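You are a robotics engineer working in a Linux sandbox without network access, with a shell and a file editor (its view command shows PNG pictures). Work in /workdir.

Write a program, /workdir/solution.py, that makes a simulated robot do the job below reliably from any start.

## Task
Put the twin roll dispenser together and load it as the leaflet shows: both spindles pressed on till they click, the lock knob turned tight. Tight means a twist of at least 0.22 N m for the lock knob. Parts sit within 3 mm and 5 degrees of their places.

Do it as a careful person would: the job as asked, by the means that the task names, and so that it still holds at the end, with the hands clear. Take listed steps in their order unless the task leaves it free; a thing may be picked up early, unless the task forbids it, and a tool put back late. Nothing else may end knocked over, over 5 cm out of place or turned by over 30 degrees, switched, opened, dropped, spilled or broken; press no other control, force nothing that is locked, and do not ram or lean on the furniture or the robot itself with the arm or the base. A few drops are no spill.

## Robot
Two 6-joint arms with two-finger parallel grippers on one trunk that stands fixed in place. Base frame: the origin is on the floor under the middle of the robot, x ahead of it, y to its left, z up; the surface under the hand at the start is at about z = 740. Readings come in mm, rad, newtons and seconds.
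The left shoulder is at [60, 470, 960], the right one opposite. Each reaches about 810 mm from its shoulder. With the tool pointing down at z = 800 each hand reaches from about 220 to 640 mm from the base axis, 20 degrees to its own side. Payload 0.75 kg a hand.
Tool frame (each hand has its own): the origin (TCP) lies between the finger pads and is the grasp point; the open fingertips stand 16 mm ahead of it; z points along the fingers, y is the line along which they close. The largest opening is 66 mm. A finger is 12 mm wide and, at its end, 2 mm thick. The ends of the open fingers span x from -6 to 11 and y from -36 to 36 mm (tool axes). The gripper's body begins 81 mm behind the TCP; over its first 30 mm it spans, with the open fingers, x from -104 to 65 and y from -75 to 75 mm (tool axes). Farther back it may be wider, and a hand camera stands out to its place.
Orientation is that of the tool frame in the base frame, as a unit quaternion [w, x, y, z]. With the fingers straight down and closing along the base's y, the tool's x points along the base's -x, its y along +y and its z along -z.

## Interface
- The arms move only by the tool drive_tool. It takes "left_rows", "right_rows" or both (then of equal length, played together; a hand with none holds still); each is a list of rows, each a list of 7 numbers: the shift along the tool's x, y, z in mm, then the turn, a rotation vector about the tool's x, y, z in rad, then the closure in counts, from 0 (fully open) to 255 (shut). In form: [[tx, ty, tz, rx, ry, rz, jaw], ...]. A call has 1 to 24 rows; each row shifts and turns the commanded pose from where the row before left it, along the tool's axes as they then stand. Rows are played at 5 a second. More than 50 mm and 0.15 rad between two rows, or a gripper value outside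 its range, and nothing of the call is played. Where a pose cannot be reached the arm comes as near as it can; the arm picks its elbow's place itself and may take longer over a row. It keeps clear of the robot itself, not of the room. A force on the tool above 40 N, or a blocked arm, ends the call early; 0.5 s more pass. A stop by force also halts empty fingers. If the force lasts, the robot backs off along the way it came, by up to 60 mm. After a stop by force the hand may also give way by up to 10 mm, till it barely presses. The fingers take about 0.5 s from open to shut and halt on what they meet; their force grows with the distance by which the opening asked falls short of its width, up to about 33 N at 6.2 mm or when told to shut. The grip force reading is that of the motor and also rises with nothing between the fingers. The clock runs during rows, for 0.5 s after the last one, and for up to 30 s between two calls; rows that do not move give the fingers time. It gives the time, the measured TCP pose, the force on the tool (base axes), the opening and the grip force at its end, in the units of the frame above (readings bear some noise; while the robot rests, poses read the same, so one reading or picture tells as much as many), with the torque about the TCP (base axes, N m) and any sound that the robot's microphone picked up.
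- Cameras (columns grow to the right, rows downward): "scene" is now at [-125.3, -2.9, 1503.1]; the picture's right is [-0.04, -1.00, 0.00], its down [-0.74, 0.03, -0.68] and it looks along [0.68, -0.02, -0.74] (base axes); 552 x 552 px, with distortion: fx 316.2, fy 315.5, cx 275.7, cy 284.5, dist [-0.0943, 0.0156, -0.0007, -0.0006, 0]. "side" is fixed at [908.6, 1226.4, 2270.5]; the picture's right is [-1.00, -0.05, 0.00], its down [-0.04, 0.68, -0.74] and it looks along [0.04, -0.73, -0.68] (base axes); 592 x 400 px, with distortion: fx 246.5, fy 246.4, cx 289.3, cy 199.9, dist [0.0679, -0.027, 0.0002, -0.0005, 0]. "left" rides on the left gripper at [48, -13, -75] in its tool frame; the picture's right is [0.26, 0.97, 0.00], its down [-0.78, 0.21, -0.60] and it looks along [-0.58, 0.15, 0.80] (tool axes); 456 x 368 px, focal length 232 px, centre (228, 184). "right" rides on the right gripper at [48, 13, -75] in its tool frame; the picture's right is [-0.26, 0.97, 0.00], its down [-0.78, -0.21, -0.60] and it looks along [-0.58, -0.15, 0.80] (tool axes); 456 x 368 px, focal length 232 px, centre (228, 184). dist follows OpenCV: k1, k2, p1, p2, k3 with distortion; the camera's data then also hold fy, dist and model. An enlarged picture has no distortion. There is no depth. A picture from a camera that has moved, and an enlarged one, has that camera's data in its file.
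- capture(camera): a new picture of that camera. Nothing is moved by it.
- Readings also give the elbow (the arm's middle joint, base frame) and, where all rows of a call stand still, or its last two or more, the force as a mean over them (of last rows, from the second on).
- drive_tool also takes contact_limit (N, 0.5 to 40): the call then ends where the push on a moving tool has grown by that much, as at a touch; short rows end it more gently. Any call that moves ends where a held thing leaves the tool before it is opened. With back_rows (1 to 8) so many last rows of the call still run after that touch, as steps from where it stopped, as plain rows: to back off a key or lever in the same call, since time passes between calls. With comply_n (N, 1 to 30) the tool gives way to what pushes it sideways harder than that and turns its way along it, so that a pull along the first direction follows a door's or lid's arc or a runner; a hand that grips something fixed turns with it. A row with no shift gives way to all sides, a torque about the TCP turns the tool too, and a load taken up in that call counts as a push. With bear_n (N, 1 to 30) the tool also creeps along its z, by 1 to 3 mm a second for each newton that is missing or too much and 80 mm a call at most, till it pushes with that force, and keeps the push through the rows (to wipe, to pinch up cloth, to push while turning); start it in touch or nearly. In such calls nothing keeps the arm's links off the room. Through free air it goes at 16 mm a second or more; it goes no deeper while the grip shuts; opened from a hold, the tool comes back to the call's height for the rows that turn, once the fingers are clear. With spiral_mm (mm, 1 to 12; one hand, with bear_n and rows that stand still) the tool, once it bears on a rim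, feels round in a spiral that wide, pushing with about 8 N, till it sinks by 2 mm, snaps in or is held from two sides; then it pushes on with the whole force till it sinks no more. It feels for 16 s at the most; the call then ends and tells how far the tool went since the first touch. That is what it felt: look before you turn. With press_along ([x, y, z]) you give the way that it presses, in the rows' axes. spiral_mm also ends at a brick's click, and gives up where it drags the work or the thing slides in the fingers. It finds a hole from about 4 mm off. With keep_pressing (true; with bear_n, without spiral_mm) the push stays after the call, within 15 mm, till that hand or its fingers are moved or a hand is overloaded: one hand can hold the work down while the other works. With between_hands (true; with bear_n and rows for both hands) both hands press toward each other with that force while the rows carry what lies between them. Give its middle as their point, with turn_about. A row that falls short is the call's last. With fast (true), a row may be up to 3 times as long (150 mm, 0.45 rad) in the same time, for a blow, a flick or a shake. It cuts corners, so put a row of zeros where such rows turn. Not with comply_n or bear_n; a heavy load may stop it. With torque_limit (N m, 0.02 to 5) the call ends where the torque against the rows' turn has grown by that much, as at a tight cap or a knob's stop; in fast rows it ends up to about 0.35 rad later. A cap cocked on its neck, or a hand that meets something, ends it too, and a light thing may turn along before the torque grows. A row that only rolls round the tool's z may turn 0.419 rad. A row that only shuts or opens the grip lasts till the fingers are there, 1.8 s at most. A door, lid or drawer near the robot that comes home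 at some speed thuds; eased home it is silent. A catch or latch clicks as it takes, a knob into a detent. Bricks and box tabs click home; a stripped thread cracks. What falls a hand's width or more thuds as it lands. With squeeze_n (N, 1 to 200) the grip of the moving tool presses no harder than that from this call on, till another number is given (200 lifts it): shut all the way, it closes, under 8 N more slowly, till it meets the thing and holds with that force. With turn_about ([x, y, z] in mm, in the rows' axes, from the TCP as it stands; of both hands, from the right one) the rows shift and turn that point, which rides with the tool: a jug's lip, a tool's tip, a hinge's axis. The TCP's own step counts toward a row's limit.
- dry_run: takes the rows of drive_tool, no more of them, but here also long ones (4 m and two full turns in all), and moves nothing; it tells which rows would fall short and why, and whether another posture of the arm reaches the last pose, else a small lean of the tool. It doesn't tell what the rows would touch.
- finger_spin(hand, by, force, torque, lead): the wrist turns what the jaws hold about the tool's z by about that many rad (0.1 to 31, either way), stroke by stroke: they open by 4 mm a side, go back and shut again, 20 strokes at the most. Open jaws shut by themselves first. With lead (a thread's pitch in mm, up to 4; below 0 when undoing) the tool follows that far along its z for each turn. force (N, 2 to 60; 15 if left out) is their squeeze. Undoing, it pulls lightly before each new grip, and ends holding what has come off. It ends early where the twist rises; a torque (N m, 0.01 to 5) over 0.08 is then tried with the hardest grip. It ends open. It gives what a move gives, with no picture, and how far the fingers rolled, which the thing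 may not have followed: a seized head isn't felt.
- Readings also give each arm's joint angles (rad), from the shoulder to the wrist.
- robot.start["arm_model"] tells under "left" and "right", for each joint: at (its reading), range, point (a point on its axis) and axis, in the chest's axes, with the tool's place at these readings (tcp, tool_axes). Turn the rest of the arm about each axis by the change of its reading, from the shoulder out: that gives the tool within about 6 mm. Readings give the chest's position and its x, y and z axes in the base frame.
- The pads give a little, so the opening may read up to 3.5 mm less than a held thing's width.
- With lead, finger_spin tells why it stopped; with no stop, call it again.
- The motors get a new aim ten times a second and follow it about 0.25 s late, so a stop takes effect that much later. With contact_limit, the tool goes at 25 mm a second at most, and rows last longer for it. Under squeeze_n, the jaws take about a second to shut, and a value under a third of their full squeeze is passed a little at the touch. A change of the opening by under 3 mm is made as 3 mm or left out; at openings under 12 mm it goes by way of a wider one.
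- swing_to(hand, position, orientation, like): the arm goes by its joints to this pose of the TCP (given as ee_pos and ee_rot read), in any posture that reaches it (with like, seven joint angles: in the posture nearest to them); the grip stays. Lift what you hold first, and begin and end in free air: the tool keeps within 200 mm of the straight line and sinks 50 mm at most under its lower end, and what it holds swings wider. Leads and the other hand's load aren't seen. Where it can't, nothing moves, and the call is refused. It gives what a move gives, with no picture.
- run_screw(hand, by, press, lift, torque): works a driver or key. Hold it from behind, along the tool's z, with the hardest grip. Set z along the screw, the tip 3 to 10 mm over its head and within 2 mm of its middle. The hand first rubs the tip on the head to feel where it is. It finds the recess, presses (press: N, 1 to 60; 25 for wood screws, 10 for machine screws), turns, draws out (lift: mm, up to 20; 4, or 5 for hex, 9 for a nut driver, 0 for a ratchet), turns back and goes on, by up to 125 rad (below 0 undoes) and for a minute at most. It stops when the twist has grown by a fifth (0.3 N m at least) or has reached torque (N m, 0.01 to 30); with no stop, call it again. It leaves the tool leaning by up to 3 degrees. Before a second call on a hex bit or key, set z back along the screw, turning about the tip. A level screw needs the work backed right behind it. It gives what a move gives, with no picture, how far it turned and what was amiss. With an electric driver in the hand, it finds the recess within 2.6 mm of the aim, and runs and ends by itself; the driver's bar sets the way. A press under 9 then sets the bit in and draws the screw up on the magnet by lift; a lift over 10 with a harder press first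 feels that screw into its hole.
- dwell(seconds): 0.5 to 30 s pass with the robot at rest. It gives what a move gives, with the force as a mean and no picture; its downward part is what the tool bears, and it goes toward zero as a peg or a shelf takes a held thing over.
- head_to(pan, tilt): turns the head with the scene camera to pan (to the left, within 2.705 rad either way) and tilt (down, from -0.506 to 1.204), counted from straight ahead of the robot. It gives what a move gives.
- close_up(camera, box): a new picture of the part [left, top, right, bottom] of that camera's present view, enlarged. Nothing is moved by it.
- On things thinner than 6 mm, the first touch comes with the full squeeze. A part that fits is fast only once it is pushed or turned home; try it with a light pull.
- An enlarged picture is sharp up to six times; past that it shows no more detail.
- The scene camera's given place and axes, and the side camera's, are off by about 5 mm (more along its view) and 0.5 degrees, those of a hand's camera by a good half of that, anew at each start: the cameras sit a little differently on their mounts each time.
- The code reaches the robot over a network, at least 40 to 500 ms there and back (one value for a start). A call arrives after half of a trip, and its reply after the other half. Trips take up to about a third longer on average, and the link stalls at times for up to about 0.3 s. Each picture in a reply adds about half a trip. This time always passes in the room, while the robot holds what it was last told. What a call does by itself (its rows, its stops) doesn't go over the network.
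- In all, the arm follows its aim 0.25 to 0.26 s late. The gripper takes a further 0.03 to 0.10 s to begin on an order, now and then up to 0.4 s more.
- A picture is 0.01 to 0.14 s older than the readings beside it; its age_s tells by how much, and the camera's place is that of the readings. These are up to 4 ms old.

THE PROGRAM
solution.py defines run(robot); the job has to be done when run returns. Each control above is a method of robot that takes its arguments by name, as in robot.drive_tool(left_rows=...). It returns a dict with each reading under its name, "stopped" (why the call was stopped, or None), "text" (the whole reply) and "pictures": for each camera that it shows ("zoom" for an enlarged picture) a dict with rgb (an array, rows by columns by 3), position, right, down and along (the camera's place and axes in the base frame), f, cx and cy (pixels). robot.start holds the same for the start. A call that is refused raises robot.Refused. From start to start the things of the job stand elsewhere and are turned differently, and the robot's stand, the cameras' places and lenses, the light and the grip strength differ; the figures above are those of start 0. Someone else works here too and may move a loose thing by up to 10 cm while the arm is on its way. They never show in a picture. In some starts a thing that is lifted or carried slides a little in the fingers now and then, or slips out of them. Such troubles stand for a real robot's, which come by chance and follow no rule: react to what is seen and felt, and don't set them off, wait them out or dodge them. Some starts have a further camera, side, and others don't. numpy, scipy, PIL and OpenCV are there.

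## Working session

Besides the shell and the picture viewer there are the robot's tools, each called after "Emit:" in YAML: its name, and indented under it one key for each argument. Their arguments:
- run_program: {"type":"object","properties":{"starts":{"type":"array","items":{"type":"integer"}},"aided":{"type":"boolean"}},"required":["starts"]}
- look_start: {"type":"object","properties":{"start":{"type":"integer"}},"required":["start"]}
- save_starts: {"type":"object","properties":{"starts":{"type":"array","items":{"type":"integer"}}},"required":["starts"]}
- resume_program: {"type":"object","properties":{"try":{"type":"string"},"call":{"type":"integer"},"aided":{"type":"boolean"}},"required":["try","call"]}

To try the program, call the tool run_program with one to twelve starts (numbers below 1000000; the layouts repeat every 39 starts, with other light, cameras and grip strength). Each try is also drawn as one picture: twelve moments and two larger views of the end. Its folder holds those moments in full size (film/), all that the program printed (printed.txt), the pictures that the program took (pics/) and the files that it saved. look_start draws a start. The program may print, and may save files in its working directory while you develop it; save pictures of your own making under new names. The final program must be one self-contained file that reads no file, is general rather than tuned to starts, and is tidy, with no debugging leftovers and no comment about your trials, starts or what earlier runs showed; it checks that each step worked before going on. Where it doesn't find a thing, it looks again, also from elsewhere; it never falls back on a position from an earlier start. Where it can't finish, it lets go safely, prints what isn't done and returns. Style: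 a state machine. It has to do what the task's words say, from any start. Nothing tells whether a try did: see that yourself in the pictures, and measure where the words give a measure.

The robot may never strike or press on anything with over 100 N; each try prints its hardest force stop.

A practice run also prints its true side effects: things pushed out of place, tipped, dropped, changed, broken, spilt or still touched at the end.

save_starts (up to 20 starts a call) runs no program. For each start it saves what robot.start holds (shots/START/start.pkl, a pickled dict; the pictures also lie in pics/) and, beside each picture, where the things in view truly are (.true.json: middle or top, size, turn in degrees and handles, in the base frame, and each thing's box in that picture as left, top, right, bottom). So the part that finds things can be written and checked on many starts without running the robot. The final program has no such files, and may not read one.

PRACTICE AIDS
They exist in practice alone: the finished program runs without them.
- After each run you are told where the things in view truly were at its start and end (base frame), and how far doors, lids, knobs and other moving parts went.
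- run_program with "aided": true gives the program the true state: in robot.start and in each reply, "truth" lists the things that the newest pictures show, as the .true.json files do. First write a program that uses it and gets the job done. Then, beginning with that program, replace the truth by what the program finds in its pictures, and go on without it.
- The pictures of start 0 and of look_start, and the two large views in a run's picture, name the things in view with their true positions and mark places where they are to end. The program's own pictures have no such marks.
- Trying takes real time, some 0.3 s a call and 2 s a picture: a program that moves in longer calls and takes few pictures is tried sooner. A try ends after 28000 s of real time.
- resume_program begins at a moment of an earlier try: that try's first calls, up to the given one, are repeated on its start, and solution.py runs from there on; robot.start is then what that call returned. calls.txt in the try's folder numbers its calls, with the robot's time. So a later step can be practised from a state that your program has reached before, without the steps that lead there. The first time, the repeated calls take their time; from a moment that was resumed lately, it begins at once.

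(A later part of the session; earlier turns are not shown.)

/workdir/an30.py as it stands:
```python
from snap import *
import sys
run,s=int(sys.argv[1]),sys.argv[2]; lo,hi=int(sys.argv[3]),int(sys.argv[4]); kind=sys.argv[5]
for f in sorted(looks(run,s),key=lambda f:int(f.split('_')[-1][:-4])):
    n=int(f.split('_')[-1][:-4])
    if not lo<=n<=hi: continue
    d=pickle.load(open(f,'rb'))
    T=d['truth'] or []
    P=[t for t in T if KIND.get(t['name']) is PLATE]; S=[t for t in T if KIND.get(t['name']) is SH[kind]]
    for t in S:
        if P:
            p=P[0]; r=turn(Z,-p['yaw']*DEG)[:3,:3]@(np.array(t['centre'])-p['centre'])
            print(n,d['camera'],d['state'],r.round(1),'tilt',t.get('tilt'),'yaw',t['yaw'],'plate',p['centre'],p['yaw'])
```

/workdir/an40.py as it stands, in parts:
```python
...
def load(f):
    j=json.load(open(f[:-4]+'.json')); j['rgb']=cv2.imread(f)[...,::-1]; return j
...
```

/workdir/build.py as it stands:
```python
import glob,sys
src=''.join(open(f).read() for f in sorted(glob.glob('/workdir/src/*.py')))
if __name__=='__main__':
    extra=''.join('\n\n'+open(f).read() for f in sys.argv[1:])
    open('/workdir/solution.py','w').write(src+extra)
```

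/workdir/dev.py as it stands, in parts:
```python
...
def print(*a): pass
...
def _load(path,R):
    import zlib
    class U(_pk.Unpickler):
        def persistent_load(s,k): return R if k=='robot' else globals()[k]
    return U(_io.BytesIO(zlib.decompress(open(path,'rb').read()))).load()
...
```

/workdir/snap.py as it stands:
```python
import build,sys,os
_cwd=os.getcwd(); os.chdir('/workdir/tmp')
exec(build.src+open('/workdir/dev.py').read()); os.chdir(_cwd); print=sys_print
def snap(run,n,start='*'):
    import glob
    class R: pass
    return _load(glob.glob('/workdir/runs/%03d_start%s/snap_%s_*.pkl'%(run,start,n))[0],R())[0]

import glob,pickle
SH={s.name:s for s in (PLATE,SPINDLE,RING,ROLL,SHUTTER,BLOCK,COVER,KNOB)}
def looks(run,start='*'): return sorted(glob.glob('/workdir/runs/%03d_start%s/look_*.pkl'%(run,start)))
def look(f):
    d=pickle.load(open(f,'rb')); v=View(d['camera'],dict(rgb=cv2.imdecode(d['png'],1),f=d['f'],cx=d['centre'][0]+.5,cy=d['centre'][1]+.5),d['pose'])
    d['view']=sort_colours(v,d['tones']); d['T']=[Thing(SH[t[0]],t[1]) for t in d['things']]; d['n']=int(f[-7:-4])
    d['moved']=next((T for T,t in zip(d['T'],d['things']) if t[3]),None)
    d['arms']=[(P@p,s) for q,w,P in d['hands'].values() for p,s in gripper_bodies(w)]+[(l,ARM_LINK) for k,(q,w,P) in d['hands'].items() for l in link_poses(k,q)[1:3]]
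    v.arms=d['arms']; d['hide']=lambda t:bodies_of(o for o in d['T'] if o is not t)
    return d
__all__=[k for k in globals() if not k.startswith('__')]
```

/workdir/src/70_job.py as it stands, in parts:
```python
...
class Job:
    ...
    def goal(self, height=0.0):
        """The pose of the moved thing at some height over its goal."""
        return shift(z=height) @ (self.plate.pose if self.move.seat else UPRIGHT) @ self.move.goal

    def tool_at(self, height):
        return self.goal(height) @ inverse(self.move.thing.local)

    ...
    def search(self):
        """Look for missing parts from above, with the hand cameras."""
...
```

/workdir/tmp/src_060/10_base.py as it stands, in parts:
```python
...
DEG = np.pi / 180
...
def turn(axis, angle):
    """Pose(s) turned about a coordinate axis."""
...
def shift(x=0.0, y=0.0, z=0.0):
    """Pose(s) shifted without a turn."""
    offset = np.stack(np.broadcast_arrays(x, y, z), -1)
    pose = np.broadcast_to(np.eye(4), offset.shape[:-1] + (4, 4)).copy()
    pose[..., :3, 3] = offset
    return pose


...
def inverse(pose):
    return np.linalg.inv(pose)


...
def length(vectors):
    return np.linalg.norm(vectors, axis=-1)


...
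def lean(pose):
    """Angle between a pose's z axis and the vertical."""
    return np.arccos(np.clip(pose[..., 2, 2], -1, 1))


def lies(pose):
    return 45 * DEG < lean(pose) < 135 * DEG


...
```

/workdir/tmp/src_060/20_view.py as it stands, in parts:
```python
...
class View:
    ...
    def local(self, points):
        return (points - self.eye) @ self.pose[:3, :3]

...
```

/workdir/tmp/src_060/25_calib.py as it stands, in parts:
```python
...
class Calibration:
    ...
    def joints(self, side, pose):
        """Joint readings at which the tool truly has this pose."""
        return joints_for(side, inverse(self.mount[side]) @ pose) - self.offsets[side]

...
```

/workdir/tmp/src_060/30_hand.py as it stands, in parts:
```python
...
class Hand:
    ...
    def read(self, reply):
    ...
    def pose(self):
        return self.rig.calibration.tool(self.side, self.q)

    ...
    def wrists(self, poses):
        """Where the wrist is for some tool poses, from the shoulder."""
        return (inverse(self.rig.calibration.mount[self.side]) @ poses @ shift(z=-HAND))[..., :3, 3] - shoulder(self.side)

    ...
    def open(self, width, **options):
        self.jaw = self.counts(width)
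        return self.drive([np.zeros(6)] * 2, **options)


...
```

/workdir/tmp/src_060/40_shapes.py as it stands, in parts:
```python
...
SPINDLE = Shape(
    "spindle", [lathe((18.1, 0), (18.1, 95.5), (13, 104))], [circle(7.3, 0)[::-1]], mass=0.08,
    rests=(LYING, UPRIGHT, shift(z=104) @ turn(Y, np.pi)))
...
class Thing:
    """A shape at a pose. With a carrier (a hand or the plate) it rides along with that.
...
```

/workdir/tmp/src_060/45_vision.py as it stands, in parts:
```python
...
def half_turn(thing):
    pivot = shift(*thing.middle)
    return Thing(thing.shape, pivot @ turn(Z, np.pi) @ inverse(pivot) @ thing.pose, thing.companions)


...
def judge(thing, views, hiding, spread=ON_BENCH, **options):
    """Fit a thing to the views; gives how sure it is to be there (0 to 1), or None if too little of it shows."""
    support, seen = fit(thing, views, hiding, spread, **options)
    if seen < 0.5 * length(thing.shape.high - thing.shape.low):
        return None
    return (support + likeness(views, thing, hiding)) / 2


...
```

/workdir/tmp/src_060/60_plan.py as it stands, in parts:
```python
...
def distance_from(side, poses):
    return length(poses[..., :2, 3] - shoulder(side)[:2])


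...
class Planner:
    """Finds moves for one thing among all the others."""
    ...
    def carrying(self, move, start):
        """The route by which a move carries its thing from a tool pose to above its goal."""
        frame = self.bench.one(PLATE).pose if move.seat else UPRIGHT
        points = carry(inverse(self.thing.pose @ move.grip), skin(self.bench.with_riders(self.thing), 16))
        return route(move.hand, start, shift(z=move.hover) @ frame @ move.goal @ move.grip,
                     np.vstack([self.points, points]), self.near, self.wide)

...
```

```bash
cd /workdir && sed -n '/^413 .*approach/,/^480 /p' runs/060_start134/trace.txt | sed -E 's/ +/ /g' | cut -c1-130 | head -60; ls runs/060_start134 | grep '^v_[456]' | sort -t_ -k2 -n | tr '\n' ' '; cat sh.py
```

```text
413 786s approach shutter right seat cost 1.1 pitch 0->0 rise 0
 fit shutter ['r', 's'] 0.98 [ 0.24 0.07 -0. ] [ 0.11 -0.23 0.28]
417 800s grip
 w 2.80
422 808s transport
424 818s align
 fit back plate ['r', 's'] 0.88 [-0.07 -0.04 0. ] [ 0. 0. -0.]
 fit shutter ['r', 's'] 0.96 [ 0.28 2.03 -0.5 ] [ 3.87 -1.21 -0.27]
 fit back plate ['r', 's'] 0.87 [0.05 0.02 0. ] [ 0. 0. -0.01]
 fit shutter ['r', 's'] 0.94 [-0.09 0.13 -0.3 ] [-0.18 0.04 -0.1 ]
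 align rel [ 0.3 0.2 20.2] [-0.1 0.1 -0.3] F [6.64, 14.73, -1.42] w 2.80
434 832s slot_in
 435 p0 to 24 rel [-24.4 1.3 22.6] [ 0.2 7.5 -0. ] F [-0.24, -0.36, -0.14] w 2.80
 441 p0 to 19 rel [-23.6 3.6 19.9] [-0.1 8.6 -0. ] F [-3.78, -8.1, 4.02] w 2.80
 442 p0 to 15 rel [-25.6 4.5 20. ] [-0. 8.7 0. ] F [4.58, 9.51, 4.47] w 2.80
 443 p0 to 15 rel [-25.6 4.5 20. ] [-0. 8.5 0.1] F [-2.34, -4.32, 0.12] w 2.80
 444 p0 to 24 rel [-29.7 5.9 21. ] [ 0.1 9.3 -0.2] F [1.52, 3.27, -2.71] w 2.80
 450 p0 to 19 rel [-22.7 4.4 26.4] [-0. 7.8 -0.2] F [0.65, 1.21, 0.42] w 2.80
 451 p0 to 22 rel [-21.7 3.9 31.8] [-0.1 7.3 -0.2] F [-0.43, -1.08, 0.4] w 2.80
 452 p0 to 24 rel [-27. 4.4 20. ] [0.2 8.8 0.1] F [1.9, 5.31, 8.46] w 2.80
 458 p0 to 19 rel [-27.4 0.7 15.7] [ 0.1 9.1 -0.4] F [0.76, -0.17, 0.81] w 2.80
 459 p0 to 11 rel [-25.6 1. 17. ] [ 0.2 8.7 -0.4] F [4.03, 7.2, -0.51] w 2.80
 460 p0 to 12 rel [-27.5 1.1 13.3] [ 0.3 8.9 -0.3] F [6.46, 12.29, -0.84] w 2.80
 461 p0 to 11 rel [-15.5 4.4 17.7] [-0.2 6.8 -0.4] F [2.33, 4.92, -0.54] w 2.80
 462 p0 to 24 rel [-27.5 6.4 22. ] [0.3 9.2 0.1] F [5.41, 12.55, -1.86] w 2.80
 468 p0 to 19 rel [-19.5 2.3 25.1] [-0.3 7.1 -0.2] F [0.44, 0.97, -0.81] w 2.80
 469 p0 to 21 rel [-22.2 2.7 19.7] [-0.2 7.5 -0.2] F [5.27, 12.21, -1.3] w 2.80
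 470 p0 to 16 rel [-18.8 2.1 17.1] [-0.2 7.1 -0.2] F [-3.74, -8.26, 3.44] w 2.80
 471 p0 to 13 rel [-16.4 1.2 17.3] [-0.4 6.6 -0.2] F [2.94, 6.15, 8.86] w 2.80
 472 p0 to 24 rel [-19.7 3.9 30.6] [-0.3 6.9 -0.2] F [2.37, 4.88, -0.01] w 2.80
 478 p0 to 19 rel [-24.8 6. 6.2] [0.3 9. 0.1] F [1.08, 2.37, -0.65] w 2.80
 479 p0 to 24 rel [-26.9 0.7 19.2] [ 0.5 8.6 -0.1] F [5.49, 12.79, -1.52] w 2.80
 485 p0 to 19 rel [-19.9 0.9 33.5] [-0.3 6.7 0.3] F [-0.31, -0.67, 0.39] w 2.80
 486 p0 to 30 rel [-23.7 1.6 31.9] [-0.1 7.6 0.2] F [-0.93, -1.6, -0.82] w 2.80
 487 p0 to 28 rel [-23.6 2.5 29. ] [0.1 7.6 0.2] F [-4.36, -9.24, -1.05] w 2.80
 488 p0 to 25 rel [-22.2 2.3 26.8] [0. 7.5 0.2] F [-4.8, -10.54, -0.49] w 2.80
 489 p0 to 23 rel [-23.5 2.2 17.8] [0.1 8.2 0.1] F [-0.09, 0.29, 1.26] w 2.80
 490 p0 to 13 rel [-15.7 0.2 30.2] [-0.3 6.3 0.1] F [-4.87, -9.7, 0.04] w 2.80
TROUBLE the shutter does not find its slot
 slot_in rel [-15.7 0.2 30.2] [-0.3 6.3 0.1] F [-4.87, -9.7, 0.04] w 2.80
490 968s recover
490 968s survey
499 993s check
499 993s choose
499 993s transport
504 1019s align
 fit back plate ['r', 's'] 0.86 [-0.17 -0.07 0. ] [ 0. 0. -0.]
 fit shutter ['r', 's'] 0.95 [-0.83 -0.1 1.41] [ 1.7 0.6 -0.15]
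 fit back plate ['r', 's'] 0.86 [0.08 0.04 0. ] [0. 0. 0.01]
 fit shutter ['r', 's'] 0.96 [ 0.4 -0.22 -0.74] [ 0.01 -0.09 0.07]
 align rel [-0.2 0.5 19.9] [0. 0.3 0.1] F [7.35, 15.13, -1.37] w 2.80
514 1031s slot_in
 515 p0 to 24 rel [-30.4 0.9 18. ] [ 0. 8. -0.2] F [2.83, 4.87, -0.46] w 2.80
 521 p0 to 19 rel [-28.5 5.3 21.1] [-0. 8.1 0.2] F [5.04, 11.21, -1.34] w 2.80
 522 p0 to 17 rel [-25.5 5. 25. ] [-0.1 7.4 -0.1] F [-2.81, -5.38, -1.21] w 2.80
 523 p0 to 21 rel [-27.5 5.9 23.1] [-0. 7.8 0. ] F [4.19, 8.71, -1.19] w 2.80
 524 p0 to 19 rel [-26.3 4.5 26.7] [-0.1 7.3 0.1] F [-0.68, -0.66, -1.48] w 2.80
 525 p0 to 24 rel [-28. 4.5 24.8] [0. 7.8 0.3] F [-4.26, -9.34, -0.44] w 2.80
 531 p0 to 19 rel [-25.6 4.8 26.6] [-0.1 7.5 -0.1] F [-4.34, -9.25, 0.03] w 2.80
 532 p0 to 22 rel [-28.5 4.3 24. ] [-0. 7.8 0. ] F [-3.42, -8.34, -0.88] w 2.80
v_62_left.jpg v_63_scene.jpg v_413_scene.jpg v_416_right.jpg v_417_scene.jpg v_425_right.jpg v_426_scene.jpg v_433_right.jpg v_434_scene.jpg v_505_right.jpg v_506_scene.jpg v_513_right.jpg v_514_scene.jpg v_589_right.jpg v_590_scene.jpg v_597_right.jpg v_598_scene.jpg v_604_right.jpg v_605_scene.jpg v_611_right.jpg v_612_scene.jpg v_648_right.jpg v_649_scene.jpg v_653_right.jpg v_654_scene.jpg v_670_right.jpg v_671_scene.jpg v_687_right.jpg v_688_scene.jpg import sys,glob; from tools import *
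# sh.py RUN[_START] height cols names...
a=sys.argv[1].split('_'); d=glob.glob('/workdir/runs/%03d_start%s'%(int(a[0]),a[1] if len(a)>1 else '*'))[0]
ims=[im(sorted(glob.glob(d+'/'+n+'*'))[0]) for n in sys.argv[4:]]
H=int(sys.argv[2]); sheet([cv2.resize(i,(i.shape[1]*H//i.shape[0],H),interpolation=cv2.INTER_AREA) for i in ims],int(sys.argv[3]),'/workdir/tmp/a.png')
```

```bash
cd /workdir && python3 sh.py 60_145 330 3 v_121_left v_131_left v_132_scene v_154_left v_166_left v_167_scene; grep -n "def strain" -A12 src/10_base.py; for d in runs/060_start*; do echo -n "$(grep -c 'heard' $d/calls.log):$(grep -o 'heard: [a-z, ]*' $d/calls.log | sort | uniq -c | tr -s ' \n' ' ') | "; done
```

```text
156:def strain(q):
157-    """How awkward postures are: 0 well inside the joints' limits, inf beyond them."""
158-    room = np.minimum(q - JOINT_LOW, JOINT_HIGH - q)
159-    cost = np.square(np.maximum(1 - room / 0.35, 0)).sum(-1) + 0.15 * q[..., 3] ** 2
160-    cost += 25 * np.maximum(0.85 - q[..., 2], 0) ** 2
161-    return np.where(within_limits(q), cost, np.inf)
2: 2 heard: snap  | 2: 2 heard: snap  | 3: 2 heard: snap 1 heard: thud, thud  | 2: 2 heard: snap  | 2: 2 heard: snap  | 2: 2 heard: snap  | 2: 2 heard: snap  | 2: 2 heard: snap  | 1: 1 heard: snap  | 2: 2 heard: snap  | 2: 2 heard: snap  | 2: 2 heard: snap  | 
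```

View /workdir/tmp/a.png

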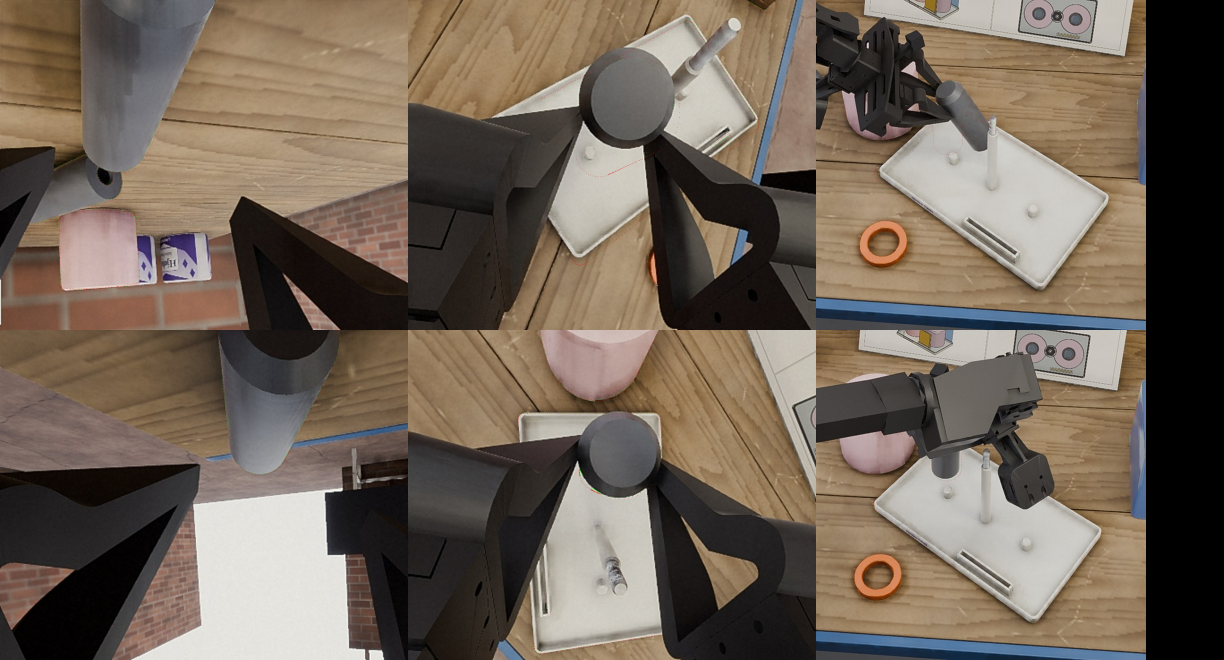

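```bash
cd /workdir && cat > an43.py <<'E'
from snap import *
from snap import _load
import sys,re
for f in sorted(glob.glob('runs/0[56][0789]_start*/snap_*_slot_in.pkl')):
    if int(f.split('_')[-3])>520 and '_start137' not in f: continue
    J=_load(f,type('R',(),{})())[0]; m=J.move; h=m.hand
    end=np.sign(inverse(m.thing.local)[0,3]); c=shift(end*35.5)
    T=J.goal(18.6)@c@shift(-end*7)@turn(Y,end*8*DEG)@inverse(m.thing.local@c)
    q=J.rig.calibration.joints(h.side,np.array([J.tool_at(0),J.tool_at(20),T]))
    n=int(f.split('_')[-3]); L=open(f.split('snap')[0]+'trace.txt').read(); i=re.search(r'^%d \d+s slot_in'%n,L,re.M).start(); j=L.index('slot_in rel',i)
    print(f[5:17],n,'elbow',q[:,2],'wrist',length(h.wrists(T)).round(),'dist',distance_from(h.side,T).round(),'pitch %.0f'%(180-lean(J.tool_at(0))/DEG),L[i:j].count(' to '),'T' if 'TROUBLE' in L[i:j] else '')
E
python3 an43.py
```

```text
057_start41/ 468 elbow [1.24 1.22 1.  ] wrist 557.0 dist 523.0 pitch 0 13 
057_start42/ 405 elbow [0.89 0.87 0.54] wrist 597.0 dist 478.0 pitch 30 7 
057_start45/ 488 elbow [1.38 1.36 1.2 ] wrist 532.0 dist 475.0 pitch 10 8 
057_start48/ 492 elbow [0.84 0.81 0.45] wrist 601.0 dist 584.0 pitch 6 5 
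057_start50/ 402 elbow [1.03 1.01 0.73] wrist 585.0 dist 574.0 pitch 7 7 
057_start55/ 470 elbow [1.6  1.59 1.71] wrist 441.0 dist 502.0 pitch 20 7 
057_start55/ 502 elbow [1.6  1.58 1.7 ] wrist 441.0 dist 501.0 pitch 20 8 
057_start62/ 428 elbow [2.51 2.49 2.51] wrist 242.0 dist 255.0 pitch 22 6 
057_start72/ 419 elbow [0.92 0.9  0.57] wrist 595.0 dist 506.0 pitch 20 6 
057_start77/ 412 elbow [1.18 1.16 1.06] wrist 551.0 dist 503.0 pitch 20 6 
058_start101 104 elbow [1.64 1.62 1.78] wrist 426.0 dist 443.0 pitch 0 6 Traceback (most recent call last):
  File "/workdir/an43.py", line 10, in <module>
    n=int(f.split('_')[-3]); L=open(f.split('snap')[0]+'trace.txt').read(); i=re.search(r'^%d \d+s slot_in'%n,L,re.M).start(); j=L.index('slot_in rel',i)
                                                                              ^^^^^^^^^^^^^^^^^^^^^^^^^^^^^^^^^^^^^^^^^^^^^
AttributeError: 'NoneType' object has no attribute 'start'
```

```bash
cd /workdir && sed -i "s/0\[56\]\[0789\]_start/0[56][09]_start1/" an43.py && python3 an43.py; grep -n "def joints_for" -A32 src/10_base.py; grep -n "JOINT_LOW\|JOINT_HIGH\|^HAND" src/10_base.py | head -4
```

```text
059_start125 436 elbow [1.02 0.99 1.18] wrist 534.0 dist 543.0 pitch 1 10 T
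059_start125 466 elbow [1.02 0.99 1.18] wrist 534.0 dist 543.0 pitch 1 10 
059_start125 495 elbow [1.05 1.03 1.21] wrist 529.0 dist 538.0 pitch 1 17 
059_start129 454 elbow [0.91 0.89 0.69] wrist 587.0 dist 578.0 pitch 10 8 
059_start129 492 elbow [0.82 0.79 0.55] wrist 596.0 dist 581.0 pitch 6 12 
059_start134 450 elbow [0.85 0.82  nan] wrist 609.0 dist 575.0 pitch 0 11 
059_start137 510 elbow [0.92 0.89 0.62] wrist 593.0 dist 543.0 pitch 11 10 
059_start137 539 elbow [0.88 0.86 0.56] wrist 596.0 dist 547.0 pitch 11 11 
059_start137 576 elbow [0.84 0.81 0.47] wrist 600.0 dist 549.0 pitch 12 8 
059_start137 617 elbow [0.85 0.83 0.5 ] wrist 599.0 dist 549.0 pitch 11 7 
059_start143 419 elbow [1.14 1.12 0.84] wrist 575.0 dist 540.0 pitch 0 9 
059_start143 447 elbow [1.15 1.13 0.86] wrist 574.0 dist 539.0 pitch 0 6 
059_start143 475 elbow [1.16 1.13 0.86] wrist 573.0 dist 539.0 pitch 0 9 
059_start143 504 elbow [1.15 1.13 0.85] wrist 574.0 dist 540.0 pitch 1 6 
059_start144 437 elbow [1.43 1.41 1.23] wrist 526.0 dist 492.0 pitch 0 10 T
059_start144 507 elbow [1.43 1.41 1.23] wrist 526.0 dist 492.0 pitch 0 10 T
059_start145 461 elbow [0.98 0.96 0.68] wrist 588.0 dist 503.0 pitch 20 11 
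059_start145 492 elbow [0.98 0.96 0.69] wrist 588.0 dist 504.0 pitch 19 9 T
059_start145 519 elbow [0.92 0.9  0.59] wrist 595.0 dist 504.0 pitch 22 10 T
059_start148 456 elbow [1.09 1.06 1.24] wrist 524.0 dist 532.0 pitch 1 12 
059_start148 487 elbow [1.08 1.06 1.24] wrist 525.0 dist 533.0 pitch 1 10 T
059_start148 519 elbow [1.09 1.06 1.24] wrist 524.0 dist 531.0 pitch 1 6 
060_start125 441 elbow [1.4  1.39 1.51] wrist 478.0 dist 535.0 pitch 19 6 
060_start129 421 elbow [1.28 1.26 1.06] wrist 550.0 dist 485.0 pitch 10 7 
060_start134 434 elbow [0.71 0.68  nan] wrist 619.0 dist 572.0 pitch 4 26 T
060_start134 514 elbow [0.63 0.59  nan] wrist 625.0 dist 573.0 pitch 5 30 T
060_start137 626 elbow [1.12 1.1  0.92] wrist 567.0 dist 546.0 pitch 0 6 
060_start138 424 elbow [1.44 1.42 1.24] wrist 525.0 dist 489.0 pitch 1 10 
060_start142 462 elbow [1.16 1.13 0.88] wrist 571.0 dist 525.0 pitch 3 11 
060_start143 424 elbow [1.16 1.14 0.86] wrist 573.0 dist 538.0 pitch 0 6 
060_start144 436 elbow [1.42 1.4  1.22] wrist 528.0 dist 493.0 pitch 0 11 
060_start146 433 elbow [1.11 1.09 0.89] wrist 571.0 dist 479.0 pitch 25 12 
060_start147 416 elbow [1.1  1.08 0.87] wrist 572.0 dist 489.0 pitch 20 7 
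060_start148 446 elbow [1.06 1.04 1.22] wrist 528.0 dist 534.0 pitch 1 8 
060_start148 483 elbow [1.09 1.07 1.24] wrist 525.0 dist 530.0 pitch 1 7 
134:def joints_for(side, pose):
135-    """Elbow-up joint angles for tool pose(s); nan where the arm is too short."""
136-    sign = SIDES[side]
137-    wrist = pose[..., :3, 3] - HAND * pose[..., :3, 2] - shoulder(side)
138-    azimuth = np.arctan2(wrist[..., 1], wrist[..., 0])
139-    radius = length(wrist[..., :2])
140-    upper, crook = np.hypot(*UPPER_ARM), np.arctan2(*UPPER_ARM)
141-    cosine = (length(wrist) ** 2 - upper ** 2 - FOREARM ** 2) / (2 * upper * FOREARM)
142-    bend = np.arccos(np.where(abs(cosine) <= 1, cosine, np.nan))
143-    q1 = (np.arctan2(radius, wrist[..., 2]) - crook
144-          - np.arctan2(FOREARM * np.sin(bend), upper + FOREARM * np.cos(bend)))
145-    rest = turn(Y, -(q1 + bend + crook)) @ turn(Z, -azimuth) @ pose
146-    return np.stack([sign * azimuth, q1, bend + crook,
147-                     sign * np.arctan2(rest[..., 1, 2], rest[..., 0, 2]),
148-                     np.arccos(np.clip(rest[..., 2, 2], -1, 1)),
149-                     sign * np.arctan2(rest[..., 2, 1], -rest[..., 2, 0])], -1)
150-
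151-
152-def within_limits(q, slack=0.0):
153-    return ((q >= JOINT_LOW - slack) & (q <= JOINT_HIGH + slack)).all(-1)
154-
155-
156-def strain(q):
157-    """How awkward postures are: 0 well inside the joints' limits, inf beyond them."""
158-    room = np.minimum(q - JOINT_LOW, JOINT_HIGH - q)
159-    cost = np.square(np.maximum(1 - room / 0.35, 0)).sum(-1) + 0.15 * q[..., 3] ** 2
160-    cost += 25 * np.maximum(0.85 - q[..., 2], 0) ** 2
161-    return np.where(within_limits(q), cost, np.inf)
109:HAND = 199.7
110:JOINT_LOW = np.array([-1.5, -1.2, 0.47, -2.2, 0.26, -2.85])
111:JOINT_HIGH = np.array([1.5, 1.2, 2.75, 2.2, 2.10, 2.85])
153:    return ((q >= JOINT_LOW - slack) & (q <= JOINT_HIGH + slack)).all(-1)
```

```bash
cd /workdir && python3 brief.py 60 137 | cut -c1-200; sed -n '/^52[0-9] /,/^548 /p' runs/060_start137/calls.log | grep -v close_up | sed -E 's/the force on the tool passed its limit//; s/\(the readings.*//' | cut -c1-170 | head -40; cat > an44.py <<'E'
from snap import *
from snap import _load
J=_load(glob.glob('runs/060_start137/snap_52*_transport.pkl')[0],type('R',(),{})())[0]; m=J.move; h=m.hand
print(h.q,h.load,h.pose[:3,3],length(h.wrists(h.pose)))
m.grip=inverse(m.thing.local); path,ok=Planner(J.rig,J.bench,m.thing).carrying(m,h.pose); q=h.joints(path)
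print(np.c_[path[:,:3,3],q][:22])
E
python3 an44.py
```

```text
== 060_start137

58  spindle L [409. 510.03] 4.1 5->5:
81  plate R [420. 120.] 15.6 40->40:
105  spindle L 1.1 45->45:..
142  spindle L [329.97 454. ] 10.0 15->15:
173  spindle L 1.1 44->45:........... <<TROUBLE the spindle does not find its way on>>........... <<TROUBLE the spindle does not find its way on>>
341  spindle L 3.3 28->64:..
379  ring L 0.3 0->0 rise 6:..
424  ring L 0.5 20->20 rise 7:...
471  roll L 1.0 0->0 rise 26:..
512  plate R [ 465. -120.] 2.1 40->40: ! 528 stopped in row 11 (right hand): the force on the to <<TROUBLE the right hand was stopped: stopped in row 11 (right hand): th>> ! 530 stopped in row 5 (righ
563  roll R 1.0 0->0 rise 26:.
601  shutter R 1.0 0->0:...... orient
658  cover R 0.0 0->0:...
705  knob R 0.1 0->0: thread s s s s s s s ! 823 stopped in row 7 (right hand): the torque grew by t tighten <<end 850 calls 1672s sim 1572s real seated 9>>
520 1003.4 drive_tool right {} p[421.9, 118.1, 909.1] F[-0.3, 0.5, 2.6] w35.8 g0.1  
521 1005.3 drive_tool right {} p[423.3, 119.4, 892.5] F[2.3, 0.7, 1.8] w35.8 g0.2  
522 1006.8 drive_tool right {} p[425.7, 115.5, 886.2] F[6.8, 12.3, -1.2] w35.8 g0.1  
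523 1008.4 drive_tool right {} p[425.5, 114.9, 889.2] F[3.6, 3.5, -3.1] w35.8 g0.0  
524 1009.9 drive_tool right {} p[423.1, 117.2, 890.2] F[-1.4, -3.4, 1.0] w35.8 g0.1  
525 1011.4 drive_tool right {} p[423.7, 117.9, 891.6] F[-4.3, -5.3, 0.9] w35.8 g0.2  
526 1012.9 drive_tool right {} p[423.6, 117.9, 889.9] F[-3.4, -5.1, 1.4] w35.8 g0.1  
527 1014.3 drive_tool right {'squeeze_n': 200.0} p[423.5, 117.8, 889.4] F[-5.0, -7.5, -0.1] w6.8 g33.5  
528 1017.3 drive_tool right {} p[416.5, 110.3, 910.0] F[1.8, 1.6, -1.9] w6.8 g32.8 stopped in row 11 (right hand):  at 40 N 
529 1023.1 drive_tool right {} p[413.2, 104.8, 1016.6] F[10.1, 15.1, -7.2] w6.8 g32.9  
530 1024.8 drive_tool right {} p[410.1, 101.0, 1013.7] F[-4.5, -6.7, -5.3] w6.8 g32.3 stopped in row 5 (right hand):  at 40 N 
531 1029.1 drive_tool right {} p[403.2, 89.9, 1032.2] F[-4.6, -6.1, -5.6] w6.8 g33.5 stopped in row 16 (right hand):  at 40 N 
532 1032.6 drive_tool right {} p[401.5, 87.8, 1023.6] F[-1.6, -1.9, -3.9] w6.8 g33.1 stopped in row 12 (right hand):  at 40 N 
533 1036.1 drive_tool right {} p[399.1, 81.7, 1022.0] F[-7.1, -10.2, -8.9] w6.8 g32.9 stopped in row 12 (right hand):  at 40 N 
534 1040.4 drive_tool right {} p[394.5, 72.0, 1033.6] F[2.1, 4.0, -1.4] w6.8 g33.0 stopped in row 16 (right hand):  at 40 N 
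535 1046.4 drive_tool right {} p[363.1, 24.3, 1133.5] F[0.8, 0.9, -6.1] w6.8 g32.8  
536 1051.9 drive_tool right {} p[362.7, -59.0, 1198.6] F[7.3, 9.4, 3.8] w6.8 g33.4  
537 1057.5 drive_tool right {} p[501.1, -237.7, 1191.3] F[6.7, 2.4, 1.2] w6.8 g33.3  
538 1063.0 drive_tool right {} p[632.7, -384.6, 1115.2] F[-10.3, -0.8, -7.9] w6.8 g32.9  
539 1068.5 drive_tool right {} p[698.5, -441.6, 1027.1] F[-14.3, 0.9, -7.9] w6.8 g33.5  
540 1069.7 drive_tool right {} p[698.5, -441.7, 1027.1] F[-12.3, 0.8, -8.0] w6.8 g32.7  
545 1079.0 drive_tool right {} p[643.5, -348.7, 1089.2] F[13.7, 3.3, 0.2] w6.8 g32.9  
546 1084.4 drive_tool right {} p[491.6, -211.7, 903.3] F[1.0, 0.2, -1.1] w6.8 g33.2  
547 1086.3 drive_tool right {} p[490.0, -213.4, 895.9] F[1.0, -0.4, -1.7] w6.8 g33.1  
548 1088.2 drive_tool right {} p[489.0, -212.7, 888.3] F[0.6, 0.1, -1.2] w6.8 g32.9  
[ 0.99  0.86  0.95  0.18  0.6  -0.17] 0.59 [418.54 120.51 880.19] 563.6539797526582
[[ 418.54  120.51  880.19    0.99    0.86    0.95    0.18    0.6    -0.17]
 [ 418.54  120.51  894.53    0.99    0.85    0.93    0.17    0.64   -0.16]
 [ 418.54  120.51  908.86    0.99    0.84    0.91    0.17    0.68   -0.16]
 [ 418.54  120.51  923.19    0.99    0.82    0.88    0.17    0.71   -0.15]
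 [ 418.54  120.51  937.52    0.99    0.81    0.85    0.16    0.75   -0.15]
 [ 417.18  118.35  951.86    0.99    0.79    0.84    0.16    0.78   -0.14]
 [ 415.07  115.    966.19    0.99    0.77    0.84    0.16    0.81   -0.14]
 [ 412.74  111.3   980.52    0.99    0.74    0.84    0.16    0.84   -0.14]
 [ 410.2   107.26  994.85    0.99    0.72    0.84    0.16    0.86   -0.14]
 [ 407.42  102.85 1009.19    0.99    0.69    0.84    0.15    0.89   -0.13]
 [ 407.42  102.85 1009.19    0.99    0.69    0.84    0.15    0.89   -0.13]
 [ 407.42  102.85 1009.19    0.99    0.69    0.84    0.15    0.89   -0.13]
 [ 408.97  101.77 1009.35    0.98    0.69    0.84    0.16    0.89   -0.14]
 [ 413.6    98.59 1009.53    0.97    0.69    0.84    0.18    0.89   -0.17]
 [ 420.81   92.98 1010.7     0.95    0.69    0.84    0.21    0.9    -0.21]
 [ 430.57   85.55 1010.83    0.92    0.69    0.84    0.24    0.9    -0.27]
 [ 442.14   75.98 1010.92    0.89    0.69    0.84    0.29    0.91   -0.35]
 [ 452.29   61.24 1010.96    0.85    0.67    0.88    0.34    0.91   -0.43]
 [ 459.39   41.14 1010.96    0.81    0.62    0.96    0.41    0.9    -0.54]
 [ 465.16   19.23 1010.92    0.76    0.58    1.03    0.47    0.9    -0.65]
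 [ 469.25   -3.7  1010.85    0.71    0.53    1.11    0.53    0.9    -0.75]
 [ 471.59  -26.73 1009.76    0.67    0.49    1.19    0.59    0.91   -0.86]]
```

```bash
cd /workdir && sed -n '/^173 .*approach/,/TROUBLE/p' runs/060_start137/trace.txt | sed -E 's/ +/ /g' | cut -c1-120; python3 an30.py 60 137 170 300 spindle 2>&1 | cut -c1-170; sed -n '/^581 .*approach/,/^660 /p' runs/060_start142/trace.txt | sed -E 's/ +/ /g' | cut -c1-120 | head -50
```

```text
173 366s approach spindle left seat cost 1.1 pitch 44->45 rise 0
 fit spindle ['l', 's'] 0.56 [-0.11 -0.22 0. ] [-0. -0. 0.]
177 376s grip
 w 34.30
182 386s transport
185 398s align
 fit back plate ['l', 's'] 0.87 [-0.02 -0.05 0. ] [0. 0. 0.01]
 fit spindle ['l', 's'] 0.62 [-0.88 -0.4 3.93] [-0.07 -0.01 -0. ]
 fit spindle ['l', 's'] 0.50 [ 3.89 4.29 -3.74] [ 5.99 -5.13 -0.02]
 fit spindle ['l', 's'] 0.62 [-4.32 -4.12 3.33] [-8.79 7.89 -0.04]
 fit spindle ['l', 's'] 0.33 [ 3.19 3.88 -4.94] [ 7.8 -6.37 -0.18]
 fit spindle ['l', 's'] 0.33 [-7.32 -8.04 -5.28] [-8.33 7.47 -0.06]
 fit spindle ['l', 's'] 0.50 [0.55 0.66 6.67] [-2.73 2.82 -0.02]
 fit spindle ['l', 's'] 0.47 [3.49 4.02 7.88] [ 6.7 -5.94 -0. ]
 fit spindle ['l', 's'] 0.46 [-4.72 -4.81 5.75] [-7.6 7.17 -0.01]
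 fit spindle ['l', 's'] 0.50 [7.21 7.86 4.68] [ 14.69 -13.08 -0.03]
 fit spindle ['l', 's'] 0.39 [-8.74 -9.54 4.32] [-10.74 9.7 -0.06]
 fit back plate ['l', 's'] 0.86 [0.08 0.09 0. ] [0. 0. 0.01]
 fit spindle ['l', 's'] 0.61 [-0.01 0.27 0.13] [-0.03 -0.1 -0. ]
 fit spindle ['l', 's'] 0.52 [ 4.35 4.32 -7.7 ] [ 6.17 -5.18 -0.05]
 fit spindle ['l', 's'] 0.62 [-2.85 -2.83 -0.3 ] [-8.79 7.8 -0.01]
 fit spindle ['l', 's'] 0.41 [ 4.85 5.07 -8.99] [11. -9.61 -0.1 ]
 fit spindle ['l', 's'] 0.43 [-7.95 -9.12 -2.68] [-12.58 11.44 0.02]
 fit spindle ['l', 's'] 0.51 [1.48 1.22 2.82] [-2.55 2.67 -0.01]
 fit spindle ['l', 's'] 0.52 [4.35 4.36 2.26] [ 6.12 -5.23 -0.04]
 fit spindle ['l', 's'] 0.53 [-2.78 -2.89 2.23] [-9.18 8.33 0.01]
 fit spindle ['l', 's'] 0.53 [7.03 7.29 0.86] [ 14.8 -13.15 -0.08]
 fit spindle ['l', 's'] 0.40 [-7. -8.07 0.97] [-11.98 10.63 -0.04]
 align rel [-0.3 0.3 22.1] [0.1 0.2 0.1] F [9.53, -3.28, -3.51] w 34.30
192 405s enter
 193 p0 to 13 rel [ 0.2 0.3 21.9] [-0. -0.4 0.6] F [-2.86, 3.69, 12.13] w 34.30
 199 p0 to 13 rel [ 0. 0.9 22.1] [0.1 0. 0.1] F [-5.15, 4.75, 14.18] w 34.30
 205 p0 to 13 rel [ 2.4 1.2 21.7] [-0.2 -0.5 0.2] F [-5.78, 2.34, 19.54] w 34.30
 211 p0 to 13 rel [-1.5 0.3 21.7] [-0.2 -0.2 0.5] F [-3.02, 3.63, 20.68] w 34.30
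 217 p0 to 13 rel [ 0.4 1.9 21.7] [-0.1 -0.7 0.6] F [-7.01, 6.44, 22.99] w 34.40
 223 p0 to 13 rel [-0.3 1.1 21.3] [-0. -0.1 0.3] F [-2.09, 1.62, 23.17] w 34.40
 229 p0 to 13 rel [ 1. 0.9 21.4] [-0.1 -0.2 0.4] F [0.03, 4.75, 24.88] w 34.50
 235 p0 to 12 rel [ 1.4 2.3 20.9] [ 0.2 -0.2 0.4] F [-7.18, 1.97, 24.99] w 34.40
 241 p0 to 12 rel [-2.7 -0.2 21. ] [-0.4 -0.1 1.1] F [-3.8, 6.17, 26.94] w 34.40
 247 p0 to 12 rel [ 2.3 0.4 20.7] [-0.5 -0.7 1. ] F [-9.3, 6.94, 28.51] w 34.40
 253 p0 to 12 rel [ 1. -0.6 20.9] [-0.5 -0.9 0.4] F [-1.02, 1.42, 26.64] w 34.40
TROUBLE the spindle does not find its way on
176 left approach [ 63.1  -0.4 -15. ] tilt 0 yaw -171.0 plate [419.0, 121.0, 811.0] -117.0
176 left approach [-302.2 -197.7  -53. ] tilt 90 yaw 120.0 plate [419.0, 121.0, 811.0] -117.0
177 scene approach [ 63.1  -0.4 -15. ] tilt 0 yaw -171.0 plate [419.0, 121.0, 811.0] -117.0
177 scene approach [-302.2 -197.7  -53. ] tilt 90 yaw 120.0 plate [419.0, 121.0, 811.0] -117.0
186 left align [ 63.1  -0.4 -15. ] tilt 0 yaw -171.0 plate [419.0, 121.0, 811.0] -117.0
186 left align [-64.4  -1.4  30. ] tilt 180 yaw 47.0 plate [419.0, 121.0, 811.0] -117.0
187 scene align [ 63.1  -0.4 -15. ] tilt 0 yaw -171.0 plate [419.0, 121.0, 811.0] -117.0
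187 scene align [-64.4  -1.4  30. ] tilt 180 yaw 47.0 plate [419.0, 121.0, 811.0] -117.0
191 left align [ 63.1  -0.4 -15. ] tilt 0 yaw -171.0 plate [419.0, 121.0, 811.0] -117.0
191 left align [-64.  -0.  -1.] tilt 180 yaw 48.0 plate [419.0, 121.0, 811.0] -117.0
192 scene align [ 63.1  -0.4 -15. ] tilt 0 yaw -171.0 plate [419.0, 121.0, 811.0] -117.0
192 scene align [-64.  -0.  -1.] tilt 180 yaw 48.0 plate [419.0, 121.0, 811.0] -117.0
260 left align [ 63.1  -0.4 -15. ] tilt 0 yaw -171.0 plate [418.0, 121.0, 811.0] -117.0
260 left align [-67.  -5.  16.] tilt 176 yaw 47.0 plate [418.0, 121.0, 811.0] -117.0
261 scene align [ 63.1  -0.4 -15. ] tilt 0 yaw -171.0 plate [418.0, 121.0, 811.0] -117.0
261 scene align [-67.  -5.  16.] tilt 176 yaw 47.0 plate [418.0, 121.0, 811.0] -117.0
266 left align [ 63.1  -0.4 -15. ] tilt 0 yaw -171.0 plate [418.0, 121.0, 811.0] -117.0
266 left align [-64.  -0.  -1.] tilt 179 yaw 47.0 plate [418.0, 121.0, 811.0] -117.0
267 scene align [ 63.1  -0.4 -15. ] tilt 0 yaw -171.0 plate [418.0, 121.0, 811.0] -117.0
267 scene align [-64.  -0.  -1.] tilt 179 yaw 47.0 plate [418.0, 121.0, 811.0] -117.0
581 1105s approach lock knob right seat cost 2.1 pitch 0->0 rise 0
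 fit lock knob ['r', 's'] 0.67 [0.33 0.18 0. ] [0. 0. 0.42]
585 1118s grip
 w 34.80
592 1130s transport
595 1144s align
 fit cover ['r', 's'] 0.95 [-0.07 -0.01 0. ] [0. 0. 0.02]
 fit lock knob ['r', 's'] 0.83 [ 0.35 -0.26 0.28] [ 1.26 1.92 -0.01]
 fit cover ['r', 's'] 0.95 [-0.14 -0.01 0. ] [ 0. 0. -0.02]
 fit lock knob ['r', 's'] 0.87 [-0.26 0.29 0.42] [ 0.68 1.02 -0.04]
 align rel [-0. 0.7 14.5] [-0.1 -0.1 -0.1] F [7.21, 13.47, 0.25] w 34.80 Tz -0.04
604 1153s thread
 609 p0 to 8 rel [-0.4 0.1 8.6] [-0. 0.1 0.1] F [-6.31, -11.4, -0.51] w 34.80 Tz -0.03
 610 p0 to 6 rel [-0.6 0.4 7.5] [-0.1 0.2 0.1] F [3.92, 7.55, 12.4] w 34.80 Tz 0.00
 611 p0 to 4 rel [-0.5 0.3 7.5] [-0.1 0.2 0.1] F [-0.16, 0.6, 10.38] w 34.80 Tz 0.01
 fit cover ['r', 's'] 0.97 [-1.19 1.51 0. ] [0. 0. 0.03]
 fit lock knob ['r', 's'] 0.66 [-0.11 -0.84 0.62] [0.46 0.11 0.07]
 617 p0 to 16 rel [-2.3 2.2 15.2] [ 0.2 3. 10.1] F [-6.06, -11.48, -2.19] w 34.80 Tz 0.04
TROUBLE the lock knob does not catch the thread
 thread rel [-2.3 2.2 15.2] [ 0.2 3. 10.1] F [-6.06, -11.48, -2.19] w 34.80 Tz 0.04
617 1182s recover
617 1182s survey
625 1202s check
625 1202s choose
625 1202s transport
628 1220s align
 fit cover ['r', 's'] 0.89 [-0.13 0.03 0. ] [0. 0. 0.02]
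 fit lock knob ['r', 's'] 0.67 [-0.01 1.84 1.52] [ 2.4 -0.17 0.1 ]
 fit cover ['r', 's'] 0.92 [-0.02 -0.05 0. ] [ 0. 0. -0.05]
 fit lock knob ['r', 's'] 0.71 [-0.06 -0.54 0.31] [ 0.8 -0.06 0.1 ]
 align rel [-0.4 -0.4 15.5] [ 0.1 0.2 -0.2] F [-6.1, -10.96, -2.06] w 34.80 Tz -0.01
639 1232s thread
 646 p0 to 9 rel [ 0.5 -1.4 11.1] [-0.5 -0. -0. ] F [7.99, 14.68, 0.31] w 34.30 Tz 0.03
 647 p5 to 8 rel [ 0.4 -0.9 8.9] [-0.4 0.1 -0. ] F [0.49, 1.37, 2.52] w 34.30 Tz -0.02
 648 p5 to 6 rel [ 0.1 -1.2 7.1] [-0.6 0.1 -0. ] F [4.36, 8.15, 11.15] w 34.30 Tz 0.01
 649 p5 to 4 rel [ 0.1 -1.3 7.3] [-0.4 0.1 -0.1] F [-5.49, -10.4, 0.79] w 34.30 Tz 0.04
 650 p10 to 4 rel [ 0.1 -0.7 7.2] [-0.4 0.1 -0.1] F [-0.5, -0.86, 8.41] w 34.30 Tz 0.01
 fit cover ['r', 's'] 0.96 [0.11 1.83 0. ] [ 0. 0. -0.44]
 fit lock knob ['r', 's'] 0.63 [-0.34 0.26 0.86] [-0.54 0.02 0.04]
 fit lock knob ['r', 's'] 0.67 [-0.29 1.02 -0.79] [-1.04 0.04 -0.02]
 656 p0 to 19 rel [-1.3 -2.7 19.4] [-0.1 0.5 11.9] F [-5.24, -9.8, -2.24] w 34.30 Tz -0.02
TROUBLE the lock knob does not catch the thread
 thread rel [-1.3 -2.7 19.4] [-0.1 0.5 11.9] F [-5.24, -9.8, -2.24] w 34.30 Tz -0.02
656 1266s recover
656 1266s survey
 fit cover ['s'] 0.94 [1.34 2.07 0. ] [ 0. 0. -0.05]
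664 1285s check
664 1285s choose
664 1285s transport
666 1296s lower
```

```bash
cd /workdir && for d in runs/057_start* runs/060_start*; do echo -n "${d#runs/} "; grep -E "^ +(regrip|tighten) rel" $d/trace.txt | sed -E 's/.*(regrip|tighten) rel \[ *[^ ]+ +[^ ]+ +([^] ]+) *\].*/\2/' | tr '\n' ' '; echo; done; cat > an45.py <<'E'
from snap import *
import re
out=[]
for run in (57,59,60):
  for d in sorted(glob.glob('runs/%03d_start*'%run)):
    F=sorted(glob.glob(d+'/look_[0-3]??.pkl')); res=[]
    for f,g in zip(F,F[1:]):
        a=pickle.load(open(f,'rb'))
        if a['state']!='approach' or a['camera']=='scene' or not any(t[3] and t[0]=='spindle' for t in a['things']): continue
        a=look(f); b=look(g); t=a['moved']
        if not lies(t.pose): continue
        T=min([x for x in b['truth'] or [] if 'spindle' in x['name']],key=lambda x:length(np.array(x['centre'])-t.middle),default=None)
        sc=[[judge(w,V,a['hide'](t),reaches=(8,4,2,1.5)) or 0 for w in (Thing(SPINDLE,t.pose),half_turn(t))] for V in ([a['view'],b['view']],[a['view']],[b['view']])]
        ax=np.arctan2(t.pose[1,2],t.pose[0,2])/DEG
        res.append('%.2f/%.2f/%.2f(%d)'%(*[s[0]-s[1] for s in sc],(ax-T['yaw'])%360 if T else -1))
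    print(d[5:],' '.join(res))
E
python3 an45.py
```

```text
057_start41 5.8 4.5 3.3 2.2 1.3 0.5 -0.7 -0.8 -1.1 
057_start42 6.2 4.8 3.7 3. 2.1 1.1 0.1 -0.3 -1. 
057_start45 6.1 4.7 3.8 2.7 1.8 0.6 0. -0.4 -4.1 
057_start48 5.7 4.7 3.7 2.7 1.7 0.6 -0.4 -1. -1.9 
057_start50 5.9 4.8 4. 2.9 1.8 0.7 -0.3 -0.4 -4.1 
057_start54 
057_start55 
057_start61 6.3 5.2 4.1 3.1 2.1 0.9 -0.2 -0.3 -2.7 
057_start62 5.5 4.4 3.2 2.4 1.3 0.4 -0.8 -1. -3.8 
057_start63 5.5 4.5 3. 2.1 0.9 0.1 -1.1 -1.1 -2.3 
057_start72 5.8 5.1 3.8 2.7 1.9 1.1 -0.1 0.3 -1.6 
057_start77 6.6 5.2 4.1 3.1 2.1 1. 0. -0.5 -1.4 
060_start125 6.7 5.4 4.4 3.3 2.3 1.2 0.1 -0.6 -1.6 
060_start129 5.7 4.6 3.7 2.7 1.5 0.5 -0.3 -1.1 -4.1 -1.2 -1.7 
060_start134 
060_start137 6. 4.6 3.5 2.5 1.5 0.6 -0.5 -0.5 -2. 
060_start138 5.8 4.7 3.6 2.7 1.6 0.4 -0.7 0. -0.6 
060_start142 6.3 5.1 3.9 3. 2.2 1.1 -0. 0.5 -1.9 
060_start143 5.3 4.3 3.1 1.9 0.8 -0. -1. -1.2 -4.3 
060_start144 5.7 4.6 3.6 2.6 1.5 0.3 -0.7 -1. -1.2 
060_start145 
060_start146 5.2 4.1 2.9 1.9 0.9 -0. -1.1 -1.2 -3.9 
060_start147 5.3 4.1 3.2 2.3 1.1 0.3 -0.9 -1.1 -3.4 
060_start148 5.5 4.6 3.2 2.3 1.6 0.5 -0.6 -1.1 -2.4 
057_start41 0.13/0.12/0.10(359) 0.09/0.00/0.11(270) 0.12/0.14/0.09(359)
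057_start42 0.07/0.07/0.00(0) 0.15/0.13/0.04(0)
057_start45 0.16/0.01/0.12(359) 0.13/0.15/0.14(269) 0.06/-0.00/0.12(0) 0.14/0.10/0.07(90)
057_start48 0.12/0.17/0.06(0) 0.07/0.05/0.08(0) 0.01/0.01/0.00(270)
057_start50 0.17/0.10/0.14(359) 0.08/0.00/0.09(269) 0.14/0.09/0.14(0)
057_start54 0.13/0.12/0.04(359) 0.01/0.01/-0.01(300) 0.13/0.12/0.07(270) 0.06/0.04/0.10(90) 0.16/0.16/0.10(269)
057_start55 0.08/0.01/0.13(0) 0.07/-0.00/0.10(0) 0.16/0.15/0.09(270)
057_start61 0.18/0.18/0.16(359) -0.00/-0.00/0.00(269)
057_start62 0.04/0.04/0.00(359) 0.12/0.04/0.24(359) 0.12/0.14/0.11(90)
057_start63 0.16/0.14/0.06(0) 0.06/0.02/0.09(89) 0.06/0.00/0.06(359)
057_start72 0.16/0.17/0.12(0) 0.13/0.15/0.08(0)
057_start77 0.04/0.10/0.05(359)
059_start125 0.03/0.03/0.00(359) 0.04/-0.01/0.09(359)
059_start129 0.13/0.06/0.25(359) 0.07/0.07/0.00(0)
059_start134 0.09/0.14/0.07(0) 0.20/0.16/0.14(359) 0.17/0.15/0.18(270) 0.11/0.16/0.08(270)
059_start137 0.13/0.09/0.17(0) 0.18/0.18/0.16(269) 0.04/0.10/-0.03(90) 0.04/0.02/0.04(90) 0.05/0.02/0.04(89)
059_start138 0.17/0.12/0.18(0) 0.09/0.00/0.08(269) 0.07/0.00/0.11(359) -0.01/-0.01/0.00(269)
059_start142 0.13/0.05/0.08(0) 0.14/0.06/0.20(270) 0.02/0.13/0.02(0) 0.10/0.06/0.15(270) 0.13/0.13/0.07(269)
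059_start143 0.12/0.09/0.08(359) 0.04/-0.00/0.07(359) 0.19/0.15/0.18(89)
059_start144 0.16/0.09/0.20(359) 0.11/0.13/0.16(359) 0.07/0.05/0.12(269)
059_start145 0.07/0.02/0.00(0) 0.12/0.12/0.10(359) 0.13/0.15/0.10(90)
059_start146 0.04/-0.00/0.05(0) 0.08/0.01/0.05(359)
059_start147 
059_start148 0.12/0.12/0.11(359) 0.06/0.03/0.06(90) 0.12/0.13/0.10(0)
060_start125 0.13/0.03/0.23(359) 0.03/0.03/0.00(359)
060_start129 0.11/0.05/0.29(359) 0.07/0.07/0.00(0)
060_start134 0.09/0.12/0.07(0) 0.19/0.16/0.20(359) 0.13/0.17/0.12(90)
060_start137 0.13/0.09/0.17(0) 0.04/0.00/0.03(269) -0.05/-0.13/0.00(270) -0.16/-0.15/-0.13(269) 0.18/0.18/0.18(89)
060_start138 0.14/0.11/0.19(0) 0.07/0.02/0.14(90) 0.08/0.01/0.15(359) 0.13/0.05/0.16(270)
060_start142 0.11/0.16/0.08(0) 0.07/0.03/0.08(270) 0.03/0.13/0.02(0) 0.12/0.12/0.11(270)
060_start143 0.10/0.09/0.10(359) 0.03/-0.01/0.06(359) 0.08/0.04/0.14(269)
060_start144 0.18/0.09/0.22(359) 0.14/0.13/0.15(359) 0.08/0.04/0.12(90)
060_start145 0.06/0.00/0.00(0) 0.07/0.01/0.02(270)
060_start146 0.05/0.04/0.06(0) 0.08/0.02/0.05(359)
060_start147 0.17/0.16/0.16(359) 0.08/0.10/0.11(269) 0.16/0.12/0.09(359)
060_start148 0.13/0.12/0.11(359) 0.09/0.01/0.11(89) 0.07/0.15/0.07(359)
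```

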